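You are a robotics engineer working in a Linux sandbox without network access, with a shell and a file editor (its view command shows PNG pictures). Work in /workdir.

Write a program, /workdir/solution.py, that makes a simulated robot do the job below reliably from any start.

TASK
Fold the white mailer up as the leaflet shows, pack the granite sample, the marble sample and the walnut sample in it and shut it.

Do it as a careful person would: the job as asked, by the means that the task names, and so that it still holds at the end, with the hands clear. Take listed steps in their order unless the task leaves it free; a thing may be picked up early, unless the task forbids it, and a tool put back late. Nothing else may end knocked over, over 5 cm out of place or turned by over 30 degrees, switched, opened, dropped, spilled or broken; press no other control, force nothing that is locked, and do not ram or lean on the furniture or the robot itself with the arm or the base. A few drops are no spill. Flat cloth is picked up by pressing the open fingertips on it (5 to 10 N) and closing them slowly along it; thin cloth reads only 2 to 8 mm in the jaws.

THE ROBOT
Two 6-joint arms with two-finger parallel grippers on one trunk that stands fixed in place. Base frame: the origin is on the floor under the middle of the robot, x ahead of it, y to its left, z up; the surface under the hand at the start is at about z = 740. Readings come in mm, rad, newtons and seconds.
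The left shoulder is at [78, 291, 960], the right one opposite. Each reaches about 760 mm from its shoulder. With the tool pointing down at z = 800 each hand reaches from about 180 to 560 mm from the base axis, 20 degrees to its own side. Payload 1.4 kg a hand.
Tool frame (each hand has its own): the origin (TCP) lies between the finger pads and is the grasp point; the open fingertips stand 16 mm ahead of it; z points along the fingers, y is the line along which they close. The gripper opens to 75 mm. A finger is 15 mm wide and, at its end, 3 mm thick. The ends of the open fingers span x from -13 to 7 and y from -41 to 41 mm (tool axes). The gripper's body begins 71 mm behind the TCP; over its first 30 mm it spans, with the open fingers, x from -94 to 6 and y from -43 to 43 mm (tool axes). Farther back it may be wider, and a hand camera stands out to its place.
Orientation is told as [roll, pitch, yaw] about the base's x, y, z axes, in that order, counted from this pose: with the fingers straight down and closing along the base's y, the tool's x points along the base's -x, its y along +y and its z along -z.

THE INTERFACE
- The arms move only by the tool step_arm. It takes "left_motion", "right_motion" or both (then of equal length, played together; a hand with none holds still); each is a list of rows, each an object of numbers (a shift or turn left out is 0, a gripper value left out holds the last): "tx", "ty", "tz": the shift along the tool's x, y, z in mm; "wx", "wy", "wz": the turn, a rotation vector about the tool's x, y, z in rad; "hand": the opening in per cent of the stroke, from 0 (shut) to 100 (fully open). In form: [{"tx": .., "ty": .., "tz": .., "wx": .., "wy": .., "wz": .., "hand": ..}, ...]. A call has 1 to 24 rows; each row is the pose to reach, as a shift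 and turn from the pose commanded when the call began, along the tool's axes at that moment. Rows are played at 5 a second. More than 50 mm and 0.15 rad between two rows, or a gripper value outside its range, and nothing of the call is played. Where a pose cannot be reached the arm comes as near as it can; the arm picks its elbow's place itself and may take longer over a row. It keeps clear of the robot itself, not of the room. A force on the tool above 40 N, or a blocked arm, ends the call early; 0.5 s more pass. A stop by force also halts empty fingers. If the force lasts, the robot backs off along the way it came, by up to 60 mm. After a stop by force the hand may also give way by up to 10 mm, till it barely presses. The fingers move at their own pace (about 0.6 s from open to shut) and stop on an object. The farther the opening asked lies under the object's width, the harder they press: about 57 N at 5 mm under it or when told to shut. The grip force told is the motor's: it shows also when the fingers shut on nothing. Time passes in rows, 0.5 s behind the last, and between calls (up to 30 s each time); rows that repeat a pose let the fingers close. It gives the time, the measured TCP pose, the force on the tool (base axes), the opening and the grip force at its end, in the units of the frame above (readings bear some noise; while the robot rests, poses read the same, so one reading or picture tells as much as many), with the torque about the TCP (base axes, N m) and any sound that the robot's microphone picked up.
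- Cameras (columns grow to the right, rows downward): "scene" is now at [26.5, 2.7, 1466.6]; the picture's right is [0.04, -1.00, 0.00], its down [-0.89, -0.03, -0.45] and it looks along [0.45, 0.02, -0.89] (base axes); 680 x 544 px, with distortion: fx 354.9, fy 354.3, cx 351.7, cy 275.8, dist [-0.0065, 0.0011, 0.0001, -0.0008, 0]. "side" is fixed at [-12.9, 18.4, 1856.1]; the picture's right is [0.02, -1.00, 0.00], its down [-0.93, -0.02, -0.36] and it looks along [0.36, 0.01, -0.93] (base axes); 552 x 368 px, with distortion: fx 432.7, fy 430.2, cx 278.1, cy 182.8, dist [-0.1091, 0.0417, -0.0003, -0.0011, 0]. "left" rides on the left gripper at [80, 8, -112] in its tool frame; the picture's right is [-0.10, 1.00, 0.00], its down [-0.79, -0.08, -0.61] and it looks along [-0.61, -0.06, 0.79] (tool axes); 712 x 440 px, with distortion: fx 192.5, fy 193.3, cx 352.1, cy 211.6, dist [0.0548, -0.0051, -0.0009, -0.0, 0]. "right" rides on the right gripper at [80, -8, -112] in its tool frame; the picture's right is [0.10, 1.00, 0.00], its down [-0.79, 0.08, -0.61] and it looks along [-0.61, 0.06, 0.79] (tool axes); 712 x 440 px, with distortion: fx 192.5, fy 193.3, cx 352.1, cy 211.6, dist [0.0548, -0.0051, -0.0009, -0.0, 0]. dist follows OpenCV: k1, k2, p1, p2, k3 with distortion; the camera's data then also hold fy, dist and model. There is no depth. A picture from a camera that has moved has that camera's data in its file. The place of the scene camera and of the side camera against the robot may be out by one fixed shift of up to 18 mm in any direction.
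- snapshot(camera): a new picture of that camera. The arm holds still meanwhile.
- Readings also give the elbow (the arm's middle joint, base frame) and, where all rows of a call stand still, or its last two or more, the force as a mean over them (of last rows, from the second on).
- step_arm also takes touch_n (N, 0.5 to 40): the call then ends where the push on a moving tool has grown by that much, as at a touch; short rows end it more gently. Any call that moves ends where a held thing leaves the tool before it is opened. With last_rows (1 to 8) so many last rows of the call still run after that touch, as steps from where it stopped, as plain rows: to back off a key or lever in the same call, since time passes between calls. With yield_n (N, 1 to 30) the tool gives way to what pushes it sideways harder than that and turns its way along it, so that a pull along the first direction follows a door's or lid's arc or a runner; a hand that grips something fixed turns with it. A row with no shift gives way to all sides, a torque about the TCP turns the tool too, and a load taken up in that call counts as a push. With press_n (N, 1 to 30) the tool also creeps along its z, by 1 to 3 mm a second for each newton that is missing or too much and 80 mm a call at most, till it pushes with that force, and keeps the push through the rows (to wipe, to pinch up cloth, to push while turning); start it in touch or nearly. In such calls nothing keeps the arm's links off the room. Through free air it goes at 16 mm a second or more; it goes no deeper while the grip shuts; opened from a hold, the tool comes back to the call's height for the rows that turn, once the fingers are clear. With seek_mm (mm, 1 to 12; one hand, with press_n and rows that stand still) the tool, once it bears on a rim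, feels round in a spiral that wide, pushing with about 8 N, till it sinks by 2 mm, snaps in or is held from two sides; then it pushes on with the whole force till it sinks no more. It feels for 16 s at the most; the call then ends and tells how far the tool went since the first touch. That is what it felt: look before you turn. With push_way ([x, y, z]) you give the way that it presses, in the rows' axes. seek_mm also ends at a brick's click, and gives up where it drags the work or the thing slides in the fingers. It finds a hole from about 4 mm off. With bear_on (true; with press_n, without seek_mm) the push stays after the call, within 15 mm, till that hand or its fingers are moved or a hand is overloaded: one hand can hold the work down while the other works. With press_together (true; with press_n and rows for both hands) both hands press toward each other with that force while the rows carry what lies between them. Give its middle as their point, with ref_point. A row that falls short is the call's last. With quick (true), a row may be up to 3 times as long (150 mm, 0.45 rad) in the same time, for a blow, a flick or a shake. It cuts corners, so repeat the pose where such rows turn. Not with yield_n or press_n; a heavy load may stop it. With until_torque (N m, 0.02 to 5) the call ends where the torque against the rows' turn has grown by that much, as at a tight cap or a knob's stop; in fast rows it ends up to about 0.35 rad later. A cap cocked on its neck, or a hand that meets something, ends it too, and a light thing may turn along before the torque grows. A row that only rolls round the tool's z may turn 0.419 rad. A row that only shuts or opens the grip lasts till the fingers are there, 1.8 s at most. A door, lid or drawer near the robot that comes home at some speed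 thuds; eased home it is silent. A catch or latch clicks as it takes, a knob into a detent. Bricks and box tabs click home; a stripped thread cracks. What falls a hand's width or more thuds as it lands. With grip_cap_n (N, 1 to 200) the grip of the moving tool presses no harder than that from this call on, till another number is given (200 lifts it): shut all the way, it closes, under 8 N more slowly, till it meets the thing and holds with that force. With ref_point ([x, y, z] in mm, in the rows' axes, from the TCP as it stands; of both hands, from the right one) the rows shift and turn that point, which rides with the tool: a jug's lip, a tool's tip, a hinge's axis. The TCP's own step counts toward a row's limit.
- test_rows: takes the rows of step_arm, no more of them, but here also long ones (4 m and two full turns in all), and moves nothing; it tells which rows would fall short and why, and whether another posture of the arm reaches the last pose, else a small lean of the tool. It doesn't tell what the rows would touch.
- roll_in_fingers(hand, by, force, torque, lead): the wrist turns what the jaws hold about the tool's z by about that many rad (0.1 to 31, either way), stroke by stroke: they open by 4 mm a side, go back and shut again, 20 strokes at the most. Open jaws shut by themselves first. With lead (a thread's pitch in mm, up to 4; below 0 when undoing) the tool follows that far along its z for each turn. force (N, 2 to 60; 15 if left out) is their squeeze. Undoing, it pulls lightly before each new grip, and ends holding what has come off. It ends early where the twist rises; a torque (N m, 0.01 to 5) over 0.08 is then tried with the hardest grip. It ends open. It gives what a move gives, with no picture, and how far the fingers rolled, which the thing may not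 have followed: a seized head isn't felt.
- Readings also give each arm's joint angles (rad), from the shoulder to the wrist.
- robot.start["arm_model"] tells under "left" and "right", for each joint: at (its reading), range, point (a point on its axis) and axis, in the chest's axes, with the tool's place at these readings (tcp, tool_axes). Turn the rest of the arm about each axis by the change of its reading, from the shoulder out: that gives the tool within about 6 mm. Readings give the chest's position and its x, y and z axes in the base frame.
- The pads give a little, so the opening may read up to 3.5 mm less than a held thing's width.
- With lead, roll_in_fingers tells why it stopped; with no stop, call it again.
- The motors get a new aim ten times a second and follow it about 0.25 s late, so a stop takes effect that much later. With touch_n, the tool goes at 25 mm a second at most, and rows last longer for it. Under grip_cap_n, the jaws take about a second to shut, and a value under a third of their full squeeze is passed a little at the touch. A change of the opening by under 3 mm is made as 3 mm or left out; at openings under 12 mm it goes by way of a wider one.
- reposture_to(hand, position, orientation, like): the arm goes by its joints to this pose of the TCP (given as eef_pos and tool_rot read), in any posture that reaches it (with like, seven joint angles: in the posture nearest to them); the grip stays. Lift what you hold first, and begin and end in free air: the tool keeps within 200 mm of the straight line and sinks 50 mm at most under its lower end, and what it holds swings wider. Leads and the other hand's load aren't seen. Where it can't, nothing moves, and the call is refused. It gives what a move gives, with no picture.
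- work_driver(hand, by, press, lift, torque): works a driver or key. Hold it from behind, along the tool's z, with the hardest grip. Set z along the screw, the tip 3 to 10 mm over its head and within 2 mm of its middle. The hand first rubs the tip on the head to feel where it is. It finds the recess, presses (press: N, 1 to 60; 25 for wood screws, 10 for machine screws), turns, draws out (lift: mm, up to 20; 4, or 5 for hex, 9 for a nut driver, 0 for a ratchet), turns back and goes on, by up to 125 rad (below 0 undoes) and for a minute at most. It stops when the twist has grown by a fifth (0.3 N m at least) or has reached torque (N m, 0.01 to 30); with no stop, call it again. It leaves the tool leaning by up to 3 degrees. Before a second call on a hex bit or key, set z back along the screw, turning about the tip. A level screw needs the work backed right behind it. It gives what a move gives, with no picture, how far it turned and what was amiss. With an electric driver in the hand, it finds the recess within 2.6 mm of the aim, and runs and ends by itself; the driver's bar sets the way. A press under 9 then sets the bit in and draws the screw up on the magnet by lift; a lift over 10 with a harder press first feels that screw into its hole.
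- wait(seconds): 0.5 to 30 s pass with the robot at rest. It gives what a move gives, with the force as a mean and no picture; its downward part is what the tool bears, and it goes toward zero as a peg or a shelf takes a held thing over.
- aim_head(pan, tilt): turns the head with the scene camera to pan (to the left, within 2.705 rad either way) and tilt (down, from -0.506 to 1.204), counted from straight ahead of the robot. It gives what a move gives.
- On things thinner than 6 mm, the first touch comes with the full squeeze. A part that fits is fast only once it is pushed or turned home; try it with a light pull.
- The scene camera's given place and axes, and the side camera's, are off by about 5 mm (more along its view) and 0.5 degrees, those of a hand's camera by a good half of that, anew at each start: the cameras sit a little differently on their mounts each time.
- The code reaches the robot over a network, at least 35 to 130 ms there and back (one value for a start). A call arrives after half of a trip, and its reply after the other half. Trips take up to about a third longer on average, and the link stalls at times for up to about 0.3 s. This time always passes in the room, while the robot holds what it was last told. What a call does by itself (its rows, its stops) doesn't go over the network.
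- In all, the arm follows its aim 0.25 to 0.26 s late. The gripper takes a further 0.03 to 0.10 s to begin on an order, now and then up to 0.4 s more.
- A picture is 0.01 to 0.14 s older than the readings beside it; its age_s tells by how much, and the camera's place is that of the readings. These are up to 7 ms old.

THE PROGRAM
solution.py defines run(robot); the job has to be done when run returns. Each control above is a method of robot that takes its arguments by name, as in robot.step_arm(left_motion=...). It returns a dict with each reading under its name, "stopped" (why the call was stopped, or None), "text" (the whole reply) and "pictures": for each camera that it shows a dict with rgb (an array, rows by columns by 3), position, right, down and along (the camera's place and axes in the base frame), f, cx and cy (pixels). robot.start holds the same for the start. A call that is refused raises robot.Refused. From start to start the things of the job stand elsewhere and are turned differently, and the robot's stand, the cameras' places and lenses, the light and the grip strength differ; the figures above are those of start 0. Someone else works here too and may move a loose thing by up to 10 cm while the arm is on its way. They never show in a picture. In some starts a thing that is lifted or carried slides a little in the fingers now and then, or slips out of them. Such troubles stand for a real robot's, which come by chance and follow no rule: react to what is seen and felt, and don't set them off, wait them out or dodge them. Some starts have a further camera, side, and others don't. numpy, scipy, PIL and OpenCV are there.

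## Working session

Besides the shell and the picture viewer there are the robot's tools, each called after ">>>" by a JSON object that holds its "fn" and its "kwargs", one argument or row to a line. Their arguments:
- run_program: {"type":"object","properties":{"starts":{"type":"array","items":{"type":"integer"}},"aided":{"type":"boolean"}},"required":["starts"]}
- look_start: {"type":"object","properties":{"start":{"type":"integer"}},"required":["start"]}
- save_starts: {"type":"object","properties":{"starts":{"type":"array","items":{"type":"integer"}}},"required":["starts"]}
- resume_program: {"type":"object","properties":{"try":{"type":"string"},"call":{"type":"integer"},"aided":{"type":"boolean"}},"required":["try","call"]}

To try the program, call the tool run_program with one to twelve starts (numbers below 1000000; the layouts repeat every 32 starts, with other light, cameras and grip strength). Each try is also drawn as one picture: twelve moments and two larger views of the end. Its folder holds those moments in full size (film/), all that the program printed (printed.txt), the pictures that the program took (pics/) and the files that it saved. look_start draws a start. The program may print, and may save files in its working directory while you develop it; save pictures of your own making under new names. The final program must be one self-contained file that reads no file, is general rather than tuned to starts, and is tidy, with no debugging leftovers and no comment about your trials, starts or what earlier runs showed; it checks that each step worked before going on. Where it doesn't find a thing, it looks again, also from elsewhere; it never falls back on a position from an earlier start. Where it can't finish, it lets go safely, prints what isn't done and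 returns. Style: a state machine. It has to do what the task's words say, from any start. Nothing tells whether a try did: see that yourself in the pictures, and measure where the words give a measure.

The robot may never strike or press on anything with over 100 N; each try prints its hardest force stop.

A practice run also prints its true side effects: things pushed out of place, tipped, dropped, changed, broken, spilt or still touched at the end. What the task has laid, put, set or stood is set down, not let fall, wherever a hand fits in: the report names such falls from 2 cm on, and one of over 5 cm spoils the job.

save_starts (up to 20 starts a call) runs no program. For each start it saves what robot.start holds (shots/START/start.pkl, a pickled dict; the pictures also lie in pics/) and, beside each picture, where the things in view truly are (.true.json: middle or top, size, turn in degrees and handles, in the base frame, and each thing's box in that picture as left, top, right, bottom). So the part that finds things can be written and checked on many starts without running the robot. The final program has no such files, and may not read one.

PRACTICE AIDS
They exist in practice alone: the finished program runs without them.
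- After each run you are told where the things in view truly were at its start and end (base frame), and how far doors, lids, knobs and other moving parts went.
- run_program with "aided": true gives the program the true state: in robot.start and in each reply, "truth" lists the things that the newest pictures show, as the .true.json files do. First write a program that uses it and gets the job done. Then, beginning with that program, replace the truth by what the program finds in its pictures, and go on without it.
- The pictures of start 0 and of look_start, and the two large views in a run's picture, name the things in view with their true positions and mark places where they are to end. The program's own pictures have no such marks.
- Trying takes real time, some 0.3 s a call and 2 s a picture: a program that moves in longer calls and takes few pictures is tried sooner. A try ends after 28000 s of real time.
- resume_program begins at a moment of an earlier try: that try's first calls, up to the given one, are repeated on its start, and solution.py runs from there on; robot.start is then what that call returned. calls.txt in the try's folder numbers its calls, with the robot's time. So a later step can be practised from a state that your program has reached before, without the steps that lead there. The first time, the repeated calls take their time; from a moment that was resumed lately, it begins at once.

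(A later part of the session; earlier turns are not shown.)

```bash
cd /workdir; ls dev dev/lib; wc -l dev/lib/*
```

```text
dev:
C.py
L.py
S.py
V.py
base0.py
cal_off.py
cmd.py
ed.py
exp_base.py
f1.py
f10.py
f2.py
f3.py
f4.py
f5.py
f6.py
f7.py
f8.py
f9.py
fing.py
fit0.py
fit1.py
fit2.py
fits0.pkl
g0.py
g1.py
g2.py
g3.py
g4.py
ik0.py
k2.py
keep.py
kin0.py
lib
mk.sh
mkterms.py
off.py
offs.py
old
res.py
sc.py
show.py
sl.py
stiff.py
t_cal.py
t_col.py
t_far.py
t_find.py
t_find2.py
t_l.py
t_lid.py
t_pk.py
t_plan.py
t_rng.py
t_sam.py
t_sam2.py
t_sam3.py
t_sam4.py
t_st.py
t_tr.py
tab.py
terms.pkl
vis0.py
x_cal.py
x_cmd.py

dev/lib:
a_kin.py
b_rig.py
c_box.py
d_see.py
e_bench.py
f_fold.py
g_carry.py
h_job.py
x_dev.py
   258 dev/lib/a_kin.py
   137 dev/lib/b_rig.py
   122 dev/lib/c_box.py
   332 dev/lib/d_see.py
   130 dev/lib/e_bench.py
   615 dev/lib/f_fold.py
   352 dev/lib/g_carry.py
   284 dev/lib/h_job.py
   119 dev/lib/x_dev.py
  2349 total
```

```bash
cd /workdir/dev; cat lib/d_see.py
```

```text
# ---------------------------------------------------------------- pictures

HEAD_SPREAD = vec(12, 12, 12, 0.01, 0.01, 0.01)


class Picture:
    """A picture, with its camera where the calibration puts it."""

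    def __init__(self, data, rig, arm=None):
        self.rgb, self.arm = np.ascontiguousarray(data["rgb"]), arm
        self.focus, self.centre = vec(data["f"], data.get("fy", data["f"])), vec(data["cx"], data["cy"])
        self.lens = vec(*data.get("dist", [0.0] * 5))
        self.given = vec(*data["position"]), vec(data["right"], data["down"], data["along"]).T
        self.terms, self.spread = (arm.terms, ARM_SPREAD) if arm else (rig.head_terms, HEAD_SPREAD)
        self.joints, self.strain = (arm.joints, np.linalg.norm(arm.aim.push)) if arm else (None, 0.0)
        spheres = [[part[:-3] if other is arm else part for part in other.spheres()] for other in rig.arms]
        self.spheres = [np.concatenate(parts) for parts in zip(*spheres)]
        self.logs = cv2.GaussianBlur(np.log(self.rgb.astype(np.float32) + 8), (0, 0), 0.7)
        self.white, self.bright = 1.3 * self.logs[..., 2] - self.logs[..., 0], self.logs[..., 2]
        self.place, self.axes = self.camera()

    def camera(self):
        place, axes = self.given
        if not self.arm:
            return place + self.terms[:3], axes @ rot(self.terms[3:])
        p, R = forward(self.arm.side, self.joints)[:2]
        true_p, true_R = self.arm.true_tcp(self.joints)
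        return true_p + true_R @ ((place - p) @ R + self.terms[24:27]), true_R @ rot(self.terms[27:]) @ R.T @ axes

    def project(self, points):
        d = (points - self.place) @ self.axes
        depth = np.maximum(d[..., 2], 1)
        x, y = d[..., 0] / depth, d[..., 1] / depth
        k1, k2, p1, p2, k3 = self.lens
        r2 = np.minimum(x * x + y * y, 6)
        grow = 1 + r2 * (k1 + r2 * (k2 + r2 * k3))
        bent = np.stack([x * grow + 2 * p1 * x * y + p2 * (r2 + 2 * x * x),
                         y * grow + p1 * (r2 + 2 * y * y) + 2 * p2 * x * y], -1)
        return bent * self.focus + self.centre

    def framed(self, points):
        pixels = self.project(points)
        inside = (pixels > 3).all(-1) & (pixels < vec(*self.rgb.shape[1::-1]) - 4).all(-1)
        return inside & ((points - self.place) @ self.axes[:, 2] > 30)

    def shows(self, points):
        """Which points are in the picture and not behind an arm or the robot's platform."""
        rays = points - self.place
        lengths = np.linalg.norm(rays, axis=-1, keepdims=True)
        centres, radii = self.spheres[0] - self.place, self.spheres[1]
        along = rays / lengths @ centres.T
        behind = ((centres ** 2).sum(1) - along ** 2 < radii ** 2) & (along > 0) & (along < lengths)
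        at_platform = self.place[2] + rays[..., 2] * max(168 - self.place[0], 0) / np.maximum(rays[..., 0], 1)
        past_platform = (points[..., 0] > 168) & (at_platform > 856 * (self.place[0] < 168))
        return self.framed(points) & ~behind.any(-1) & past_platform

    def look_up(self, image, pixels):
        return map_coordinates(image, [pixels[..., 1], pixels[..., 0]], order=1, mode="nearest")

    def from_above(self, image, points):
        """An image resampled at a grid of base-frame points."""
        pixels = self.project(points).astype(np.float32)
        return cv2.remap(image, pixels[..., 0], pixels[..., 1], cv2.INTER_LINEAR, borderMode=cv2.BORDER_REPLICATE)

    def across(self, points, outward, along):
        """For edge points: their pixels, the edge's normal there, and the pixels gained along it for each mm moved."""
        pixels = self.project(points)
        slopes = np.stack([self.project(points + 0.1 * axis) - pixels for axis in np.eye(3)], -1) * 10
        way = np.einsum("nij,nj->ni", slopes, along)
        normals = way[:, ::-1] * [1, -1] / (np.linalg.norm(way, axis=1, keepdims=True) + 1e-9)
        gains = np.einsum("ni,nij->nj", normals, slopes)
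        signs = np.sign((gains * outward).sum(1))[:, None]
        return pixels, normals * signs, gains * signs


def card_depth(frames, eye, points):
    """For each panel and point: how far along the way from the eye to that point the panel lies (1 at the point)."""
    turns, shifts = frames
    eyes = np.einsum("kij,ki->kj", turns, eye - shifts)
    rays = (points - eye) @ turns
    depth = (1.5 - eyes[:, 2:]) / np.where(np.abs(rays[..., 2]) < 1e-6, 1e-6, rays[..., 2])
    met = panel_at(eyes[:, None] + depth[..., None] * rays) == np.arange(len(NAMES))[:, None]
    return np.where(met & (depth > 0), depth, np.inf)


class Edges:
    """The mailer's edges that a picture should show: card against the bench, or against card that lies behind it."""

    def __init__(self, picture, mailer, chosen=slice(None)):
        self.picture, self.frames = picture, mailer.frames()
        panels, cut, eye = EDGE_PANEL[chosen], EDGE_CUT[chosen], picture.place
        turns = self.frames[0][panels]
        middle = np.einsum("nij,nj->ni", turns, EDGE_PLACE[chosen]) + self.frames[1][panels]
        out, up = np.einsum("nij,nj->ni", turns, EDGE_OUT[chosen]), turns[:, :, 2]
        along, distance = np.cross(up, out), np.linalg.norm(middle - eye, axis=1)
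        ray, pixel = (middle - eye) / distance[:, None], distance / picture.focus[0]
        aside = np.cross(ray, along)
        aside *= (np.sign((aside * out).sum(1)) / (np.linalg.norm(aside, axis=1) + 1e-9))[:, None]
        facing, band = -(ray * up).sum(1), -3 * (ray * out).sum(1) / pixel

        depth = card_depth(self.frames, eye, middle)
        depth[panels, np.arange(len(panels))] = np.inf
        probe = aside * (1.5 + 1.6 * pixel)[:, None]
        inner, outer = (card_depth(self.frames, eye, middle + way * probe).min(0) for way in (-1, 1))
        clear = (np.minimum(depth.min(0), outer + 0.02) > 1 - 1.5 / distance) & picture.shows(middle)
        ridge = cut & (band > 0.5) & (np.isfinite(outer) | (np.abs(facing) < 0.2))
        step = ~ridge & np.isfinite(inner) & (np.abs(facing) > 0.2) & (outer > 1 + 12 / distance)
        rim = np.where(cut[:, None], up * np.sign(facing)[:, None], aside) * 1.5

        keep = clear & (step | ridge)
        self.panels, self.ridge, self.band = panels[keep], ridge[keep], band[keep]
        self.on_bench, self.shaded = ~np.isfinite(outer[keep]), np.abs(up[keep, 2]) < 0.8
        self.points = (middle + rim * step[:, None])[keep]
        self.pixels, self.normals, self.gains = picture.across(self.points, aside[keep], along[keep])

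    def responses(self, reach):
        """Offsets (pixels) across the edges, and how much like its edge the picture looks at each."""
        offsets = np.arange(-reach, reach + 0.01, 0.5)
        pixels = self.pixels[:, None] + offsets[:, None] * self.normals[:, None]
        apart = (self.normals * np.where(self.ridge, self.band / 2 + 1.4, 1.2)[:, None])[:, None]
        picture, ways = self.picture, pixels + apart * vec(-1, 0, 1)[:, None, None, None]
        inner, middle, outer = picture.look_up(picture.bright, ways)
        whiter = np.subtract(*picture.look_up(picture.white, ways[::2])) * self.on_bench[:, None]
        contrast = np.abs(inner - outer)
        step = np.maximum(whiter, 0.6 * contrast * (self.shaded | ~self.on_bench)[:, None])
        return offsets, np.where(self.ridge[:, None], (inner + outer) / 2 - middle - 0.3 * contrast, step)

    def measure(self, reach):
        """How far (pixels) each edge lies from where it should, and whether it was found."""
        offsets, found = self.responses(reach + 0.5)
        peaks = (found[:, 1:-1] >= found[:, :-2]) & (found[:, 1:-1] > found[:, 2:])
        worth = np.minimum(found, 0.22 + 0.15 * found)[:, 1:-1] * peaks * np.exp(-0.4 * (offsets[1:-1] / reach) ** 2)
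        best, rows = worth.argmax(1) + 1, np.arange(len(found))
        before, top, after = (found[rows, best + k] for k in (-1, 0, 1))
        finer = 0.25 * (before - after) / np.minimum(before - 2 * top + after, -1e-6)
        return offsets[best] + np.clip(finer, -0.5, 0.5), (worth.max(1, initial=0) > 0) & (top > 0.06)

    def slopes(self, mailer, folds):
        """Pixels gained across each edge for the mailer's pose and folds, and for the camera's place and turn."""
        turns, shifts = self.frames
        columns = [self.gains[:, 0], self.gains[:, 1],
                   np.radians(np.cross(self.points - mailer.origin, self.gains)[:, 2])]
        for k in map(NAMES.index, folds):
            lever = np.cross(self.points - turns[k] @ CREASES[k] - shifts[k], self.gains)
            columns.append(np.radians(lever @ turns[k] @ CREASE_AXES[k]) * RIDES_ON[self.panels, k])
        camera = np.hstack([self.gains, np.cross(self.points - self.picture.place, self.gains)])
        return np.array(columns).T, -camera


def fit(pictures, mailer, folds, spread, camera_spread, reaches, chosen=slice(None)):
    """Moves the mailer, the named folds and the cameras till the edges lie on those in the pictures.

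    The spreads tell how far each may be off. Gives the fit's information matrix."""
    size = 3 + len(folds)
    prior = np.diag(np.concatenate([spread, np.ravel(camera_spread)]) ** -2.0)
    moved = np.zeros(len(prior))
    for reach in reaches:
        rows, offsets = [], []
        for n, picture in enumerate(pictures):
            edges = Edges(picture, mailer, chosen)
            offset, found = edges.measure(reach)
            row = np.zeros((len(found), len(prior)))
            row[:, :size], row[:, size + 6 * n:size + 6 * n + 6] = edges.slopes(mailer, folds)
            rows.append(row[found])
            offsets.append(offset[found])
        rows, offsets, change = np.vstack(rows), np.concatenate(offsets), np.zeros(len(prior))
        for k in range(6):
            width = max(0.6, reach / (2 + k))
            weights = 1 / (1 + ((offsets - rows @ change) / width) ** 2) ** 2 / max(1, width) ** 2
            information = rows.T @ (rows * weights[:, None]) + prior
            change = np.linalg.solve(information, rows.T @ (weights * offsets) - prior @ moved)
        moved += change
        mailer.pose += change[:3]
        for name, degrees in zip(folds, change[3:size]):
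            mailer.folds[name] += degrees
        for picture, own in zip(pictures, change[size:].reshape(-1, 6)):
            picture.place, picture.axes = picture.place + own[:3], rot(own[3:]) @ picture.axes
    return information


def support(pictures, mailer, chosen=slice(None), reach=1.5):
    """How many of the mailer's edge points are found where they should be, and how many should be seen."""
    found = [Edges(picture, mailer, chosen).measure(reach)[1] for picture in pictures]
    return sum(hits.sum() for hits in found), sum(len(hits) for hits in found)


def table_grid(xs, ys, z=TABLE):
    return np.stack([*np.meshgrid(xs, ys, indexing="ij"), np.full((len(xs), len(ys)), z)], -1)


def search_mailer(picture, mailer, yaws):
    """Mailers, folded like this one, that best match the white shape in a picture from the head; the best first."""
    xs, ys, half = np.arange(-150, 1100, 5.0), np.arange(-750, 750, 5.0), 76
    grid = table_grid(xs, ys)
    white = picture.from_above(cv2.GaussianBlur(picture.white, (0, 0), 0.7), grid)
    seen = picture.shows(grid).astype(np.float32)
    slopes = [cv2.Sobel(white, cv2.CV_32F, *order, scale=0.25) for order in ((0, 1), (1, 0))]
    scale = cv2.erode(seen, np.ones((3, 3))) / (np.hypot(*slopes) + 0.12)
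    slopes, matches = [slope * scale for slope in slopes], []
    around = np.arange(-half, half + 1) * 5.0
    for yaw in yaws:
        tried = Mailer(*mailer.pose[:2], yaw, mailer.folds)
        patch = table_grid(around + tried.pose[0], around + tried.pose[1]).reshape(-1, 3)
        shape = np.isfinite(card_depth(tried.frames(), picture.place, patch).min(0)).reshape(2 * half + 1, -1)
        shape = cv2.GaussianBlur(shape.astype(np.float32), (0, 0), 0.9)
        score = sum(cv2.matchTemplate(slope, cv2.Sobel(shape, cv2.CV_32F, *order), cv2.TM_CCORR)
                    for slope, order in zip(slopes, ((0, 1), (1, 0))))
        i, j = np.unravel_index(score.argmax(), score.shape)
        matches.append((score[i, j], Mailer(xs[i + half], ys[j + half], yaw, mailer.folds)))
    return [match for _, match in sorted(matches, key=lambda pair: -pair[0])]


def edges_of(names):
    """Which edge points ride on any of these panels."""
    return RIDES_ON[EDGE_PANEL][:, [NAMES.index(name) for name in names]].any(1)


def likeness(pictures, mailer):
    """Grows with each stretch of edge that is seen where it should be, and shrinks with each that is not."""
    total = 0.0
    for picture in pictures:
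        edges = Edges(picture, mailer)
        crowd = np.maximum(1 - cdist(edges.pixels, edges.pixels, "sqeuclidean") / 12, 0).sum(1)
        total += (np.clip((edges.responses(1.0)[1].max(1) - 0.07) / 0.1, -0.7, 1) / crowd).sum()
    return total


def doubt(name, low, high):
    """The two ends of the range in which a crease may stand."""
    return {name: low}, {name: high}


def scan(pictures, mailer, low, high):
    """The folds between low and high that suit the pictures best, unless the present ones suit them better."""
    sweep = 0.0
    for name in low:
        k = NAMES.index(name)
        radii = np.linalg.norm(np.cross(EDGE_PLACE[edges_of([name])] - CREASES[k], CREASE_AXES[k]), axis=1)
        sweep += radii.max() * math.radians(abs(high[name] - low[name]))
    tries = [{name: low[name] + (high[name] - low[name]) * t for name in low}
             for t in np.linspace(0, 1, int(sweep / 3.2) + 2)] + [{name: mailer.folds[name] for name in low}]
    return max(tries, key=lambda folds: likeness(pictures, mailer.changed(folds))
               - max(abs(folds[name] - mailer.folds[name]) for name in folds) / 30)


def track(pictures, mailer, doubts):
    """Fits the mailer to the pictures, trying out the doubtful folds. Gives the share of its edges that is found."""
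    unsure = [name for low, _ in doubts for name in low]
    for picture in pictures:
        picture.place, picture.axes = picture.camera()
    camera_spread = np.outer([1 + picture.strain / 4 for picture in pictures], [1, 1, 1, 0.003, 0.003, 0.003])
    fit(pictures, mailer, [], [10, 10, 3], camera_spread, (7, 5, 3, 2), ~edges_of(unsure))
    for _ in range(2 if doubts else 1):
        for low, high in doubts:
            mailer.folds.update(scan(pictures, mailer, low, high))
        spread = [2, 2, 1] + [8 if name in unsure else 4 for name in NAMES[1:]]
        fit(pictures, mailer, NAMES[1:], spread, camera_spread, (4, 3, 2, 1.5))
    found, expected = support(pictures, mailer)
    return found / max(expected, 40)


# ---------------------------------------------------------------- calibration

class Calibration:
    """Finds the errors of the arms and cameras from pictures of the flat blank."""

    def __init__(self):
        self.sightings = []

    def add(self, picture, blank):
        """Takes in a picture, if the blank's edges are well found in it."""
        known = sum(other.terms is picture.terms for other, *_ in self.sightings)
        tries = [np.zeros(3)] + [way * axis for axis in np.eye(3) * 0.05 for way in (-1, 1)] * (known < 3)
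        for nudge in tries:
            picture.place, picture.axes = picture.camera()
            picture.axes = picture.axes @ rot(nudge)
            reaches = (24, 16) * (known < 3) + (10, 6, 4, 2.5, 2, 2)
            information = fit([picture], blank.changed(), [], [1e-3] * 3, [15] * 3 + [0.07] * 3, reaches)
            found, expected = support([picture], blank)
            if found > max(60, 0.7 * expected):
                noise = np.linalg.inv(information[3:, 3:]) + np.diag([0.5 ** 2] * 3 + [0.002 ** 2] * 3)
                seen = blank.local(picture.place), blank.axes.T @ picture.axes
                sighting = picture, blank, seen, np.linalg.cholesky(np.linalg.inv(noise)).T
                self.sightings.append((*sighting, self.slopes(*sighting)))
                self.solve()
                return True
        return False

    def forget(self, blank):
        """Drops the pictures of a blank that did not lie still."""
        for picture, *_ in self.sightings:
            picture.terms[:] = 0
        self.sightings = [sighting for sighting in self.sightings if sighting[1] is not blank]
        if self.sightings:
            self.solve()

    @staticmethod
    def misfit(picture, blank, seen, weights):
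        place, axes = picture.camera()
        return weights @ np.concatenate([place - blank.at(*seen[0]), rotvec(axes @ (blank.axes @ seen[1]).T)])

    def slopes(self, picture, blank, *rest):
        """The arrays of unknowns that bear on a sighting, their spreads, and its misfit's slopes for them."""
        now, blocks = self.misfit(picture, blank, *rest), []
        for values, spread in ((picture.terms, picture.spread), (blank.pose, vec(1e3, 1e3, 1e3))):
            columns = []
            for k, step in enumerate(np.minimum(spread / 100, 0.05)):
                values[k] += step
                columns.append((self.misfit(picture, blank, *rest) - now) / step)
                values[k] -= step
            blocks.append((values, spread, np.array(columns).T))
        return blocks

    def solve(self):
        blocks = {id(values): (values, spread) for *_, own in self.sightings for values, spread, _ in own}
        starts = dict(zip(blocks, np.cumsum([0] + [len(values) for values, _ in blocks.values()])))
        spread = np.concatenate([spread for _, spread in blocks.values()])
        for k in range(4):
            normal = np.eye(len(spread))
            pull = np.concatenate([values for values, _ in blocks.values()]) / spread * (spread < 1e3)
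            for *sighting, own in self.sightings:
                misfit, row = self.misfit(*sighting), np.zeros((6, len(spread)))
                for values, scale, slopes in own:
                    row[:, starts[id(values)]:starts[id(values)] + len(values)] = slopes * scale
                weight = 1 / (1 + misfit @ misfit / 30) if k else 1
                normal += weight * row.T @ row
                pull += weight * row.T @ misfit
            change = np.linalg.solve(normal, -pull) * spread
            for key, (values, _) in blocks.items():
                values += change[starts[key]:starts[key] + len(values)]
```

```bash
cd /workdir/dev; cat lib/e_bench.py; cat V.py
```

```text
# ---------------------------------------------------------------- the bench and the samples

SAMPLES = "granite", "marble", "walnut"
SAMPLE_CORNERS = vec(*[(x, y, z) for x in (-40, 40) for y in (-22, 22) for z in (0, 18)])
CELL = 5.0
MAP_X, MAP_Y = np.arange(50, 1000, CELL), np.arange(-750, 750, CELL)


def ramp(values, low, high):
    return np.clip((values - low) / (high - low), 0, 1).astype(np.float32)


def covered(picture, mailer, grid, margin, within=np.inf):
    """Which points of a grid are in line with the mailer (or, within 1, behind it), with a margin of so many cells."""
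    depth = card_depth(mailer.frames(), picture.place, grid.reshape(-1, 3)).min(0).reshape(grid.shape[:2])
    return cv2.dilate((depth < within).astype(np.uint8), np.ones((2 * margin + 1,) * 2)) > 0


def tints(picture, mailer, grid):
    """How much darker, bluer and greener than the bench's wood a picture is at the points of a grid."""
    middle = table_grid(np.arange(320, 620, 12.0), np.arange(-480, 480, 12.0))
    bare = picture.shows(middle) & ~covered(picture, mailer, middle, 1)
    colours = picture.from_above(picture.logs, middle)[bare if bare.sum() > 20 else ...].reshape(-1, 3)
    blueness = colours[:, 2] - colours[:, 0]
    wood = np.median(colours[blueness < np.percentile(blueness, 15) + 0.17], axis=0)
    red, green, blue = np.moveaxis(picture.from_above(picture.logs, grid) - wood, -1, 0)
    return -green, blue - red, green - red


class Bench:
    """The bench's front edge, and how far each place on it is from the leaflet and from its other edges."""

    def __init__(self, picture, mailer):
        grid = table_grid(MAP_X, MAP_Y)
        dark, blue, _ = tints(picture, mailer, grid)
        seen = picture.shows(grid) & ~covered(picture, mailer, grid, 3)
        wood = (blue < 0.16) & (dark < 0.55)
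        middle = seen & (np.abs(grid[..., 1]) < 450)
        share = (middle & wood & (dark < 0.4)).sum(1) / np.maximum(middle.sum(1), 1)
        self.front = MAP_X[np.argmax(np.cumsum((0.5 - share) * (MAP_X < 420)))] + CELL / 2
        other = (seen & ~wood & (grid[..., 0] > self.front + 10)).astype(np.uint8)
        other = cv2.morphologyEx(cv2.medianBlur(other, 3), cv2.MORPH_OPEN, np.ones((13, 13)))
        self.distances = cv2.distanceTransform(1 - other, cv2.DIST_L2, 5) * CELL

    def room(self, points):
        cells = np.clip((points[..., :2] - [MAP_X[0], MAP_Y[0]]) / CELL + 0.5, 0, vec(*self.distances.shape) - 1)
        return self.distances[cells[..., 0].astype(int), cells[..., 1].astype(int)]


# A sample's middle, on the surface that it lies on, and the way (degrees) of its long side.
Sample = namedtuple("Sample", "p yaw")


def sample_looks(picture, mailer, grid, kind):
    """How much each point of a grid looks like that sample, how much like any thing, and whether it is seen."""
    dark, blue, green = tints(picture, mailer, grid)
    hue, card = green - blue / 3, covered(picture, mailer, grid, 1)  # wood and white have no hue
    if kind == "marble":
        own = ramp(hue, 0.025, 0.06) * ramp(blue, 0.1, 0.2) * np.where(card, ramp(dark, -0.15, 0), 1)
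    elif kind == "walnut":
        own = ramp(-hue, 0.02, 0.05) * ramp(dark, -0.1, 0.15) * ramp(blue, 0.42, 0.3)
    else:
        grain = cv2.GaussianBlur(np.abs(picture.bright - cv2.medianBlur(picture.bright, 5)), (0, 0), 1.5)
        own = ramp(picture.from_above(grain, grid), 0.008, 0.03) * ramp(blue, 0.08, 0.18) * ramp(hue, 0.08, 0.04)
    thing = np.maximum(own, ramp(blue, 0.12, 0.24) * ~card)
    steep = np.linalg.norm(grid - picture.place, axis=-1) < 2.2 * (picture.place[2] - TABLE)
    return own, thing, (steep & picture.shows(grid) & ~covered(picture, mailer, grid, 0, 1)).astype(np.float32)


def sample_shape(picture, sample, cell, size):
    """The sample as a picture shows it, in a square grid at half its height."""
    corners = SAMPLE_CORNERS @ turn(EZ, sample.yaw).T + sample.p
    rays = corners - picture.place
    flat = picture.place + rays * ((sample.p[2] + 9 - picture.place[2]) / rays[:, 2:]) - sample.p
    shape = np.zeros((size, size), np.uint8)
    outline = cv2.convexHull(((flat[:, 1::-1] / cell + size // 2) * 16).astype(np.int32))
    return cv2.fillConvexPoly(shape, outline, 1, shift=4).astype(np.float32)


def locate_sample(pictures, mailer, kind, near, reach=30):
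    """The sample of that kind within reach of a place, and how sure that is (0 to 1)."""
    cell, half = 2.0, 32
    offsets = np.arange(-half - reach // 2, half + reach // 2 + 1) * cell
    grid = table_grid(near[0] + offsets, near[1] + offsets, near[2] + 9)
    looks = [sample_looks(picture, mailer, grid, kind) for picture in pictures]
    best = -np.inf, None, 0.0
    for yaw in range(0, 180, 4):
        score = own_sum = seen_sum = 0
        for picture, (own, thing, seen) in zip(pictures, looks):
            shape = sample_shape(picture, Sample(near, yaw), cell, 2 * half + 1)
            rim = cv2.dilate(shape, np.ones((9, 9))) - shape
            score += cv2.matchTemplate((own / 2 + thing - 0.45) * seen, shape - rim, cv2.TM_CCORR)
            own_sum += cv2.matchTemplate(own * seen, shape - rim, cv2.TM_CCORR) / shape.sum()
            seen_sum += cv2.matchTemplate(seen, shape, cv2.TM_CCORR) / shape.sum()
        i, j = np.unravel_index(score.argmax(), score.shape)
        if score[i, j] > best[0]:
            found = Sample(vec(*grid[i + half, j + half, :2], near[2]), yaw)
            best = score[i, j], found, own_sum[i, j] / max(seen_sum[i, j], 0.8)
    return best[1:]


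def search_sample(pictures, mailer, bench, kind, slack, vain):
    """The sample of that kind, wherever on the bench the pictures show it, or None.

    Places at the bench's rim count for less, and so do those where it has been looked for in vain.
    """
    def distrust(points):
        x, y, _ = np.moveaxis(points, -1, 0)
        rim = (bench.room(points) < 30) | (x < bench.front) | (x > 760) | (np.abs(y) > 525)
        return 0.18 * rim + 0.1 * sum(np.linalg.norm(points - place, axis=-1) < 45 for place in vain)

    grid = table_grid(MAP_X, MAP_Y, TABLE + 9)
    total, count = 0, 0
    for picture in pictures:
        own, _, seen = sample_looks(picture, mailer, grid, kind)
        total, count = total + own * seen, count + seen
    own = total / np.maximum(count, 1)
    score = cv2.GaussianBlur(own, (0, 0), 3) - cv2.GaussianBlur(own, (0, 0), 9)
    beyond = grid[..., 0] - bench.front
    score *= (beyond > 15 - 40 * (bench.front < 210)) & (beyond < 600) & (np.abs(grid[..., 1]) < 680)
    score *= (bench.room(grid) > 0) * np.exp(-4 * distrust(grid))
    tried = []
    for _ in range(3):
        i, j = np.unravel_index(score.argmax(), score.shape)
        tried.append(locate_sample(pictures, mailer, kind, vec(MAP_X[i], MAP_Y[j], TABLE)))
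        score *= np.linalg.norm(grid - grid[i, j], axis=-1) > 50
    sample, sure = max([(sample, sure - distrust(sample.p)) for sample, sure in tried], key=lambda pair: pair[1])
    return sample if sure + slack > (0.56 if kind == "granite" else 0.42) else None
# helpers for looking at dev logs
exec(open('/workdir/dev/L.py').read())
src=open('/workdir/dev/lib/x_dev.py').read(); exec(src[src.index('def plain'):src.index('def _picture')])
np.set_printoptions(precision=1,suppress=True,linewidth=200)
_L={}
def load(run):
    if run not in _L: _L[run]=pickle.load(open(glob.glob(f'/workdir/runs/{run}*')[0]+'/log.pkl','rb')) if '_start' not in run else pickle.load(open(f'/workdir/runs/{run}/log.pkl','rb'))
    return _L[run]
def job_at(run,n):
    """job, picture, truth of picture call n"""
    L=load(run); e=next(e for e in L['pics'] if e['n']>=n); s=rich(e['state']); job=Job(Rob(s['reply'])); restore(job,s)
    k=[k for k in L['saves'] if k<=e['n']]
    b=rich(L['saves'][max(k)][1])['bench'] if k else None
    if b: restore(job,s|dict(bench=b))
    d=dict(e['pic']); d['rgb']=cv2.imdecode(d['png'],1)[:,:,::-1]
    return job,Picture(d,job.rig,getattr(job.rig,e['cam'],None)),e['truth']
def trace(run,a,b,arms='lr',base=False):
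    L=load(run)
    for t in L['trace']:
        if a<=t[1][0]<=b:
            n,k,r,aims=rich(t); job=job_at(run,max([e['n'] for e in L['pics'] if e['n']<=n] or [n]))[0]; job.rig.take(r); out=f'{n}'
            nxt=[rich(u)[3] for u in L['trace'] if u[1][0]>n][:1] or [aims]
            for h,(aim,trim) in zip(job.hands,nxt[0]):
                if h.arm.name[0] in arms:
                    A,o=(np.eye(3),vec(0,0,740)) if base else (h.axes,job.mailer.origin)
                    out+=f' {h.arm.name[0]} aim{(aim.p-o)@A} at{(h.arm.pose().p-o)@A} F{(h.arm.force@A).round().astype(int)} g{h.arm.gap:.0f}'
            print(out)
def crop(p,im,centre,w,h,sc):
    c=(p.project(centre)*sc).astype(int); im=cv2.copyMakeBorder(im,h,h,w,w,0); return im[c[1]+h//2:c[1]+h//2+h,c[0]+w//2:c[0]+w//2+w]
def view(run,ns,w=400,h=300,sc=2,cols=3,edges=True,at=(0,20,40)):
    ims=[]
    for n in ns:
        job,p,T=job_at(run,n); s=sc*(1 if p.arm else 1.6)
        im=draw(p,job.mailer,s) if edges else cv2.resize(p.rgb[:,:,::-1],None,fx=s,fy=s,interpolation=cv2.INTER_CUBIC)
        ims.append(crop(p,im,job.mailer.at(*at),w,h,s)); cv2.putText(ims[-1],str(n),(3,14),0,.5,(0,0,255))
    sheet(ims,cols)
```

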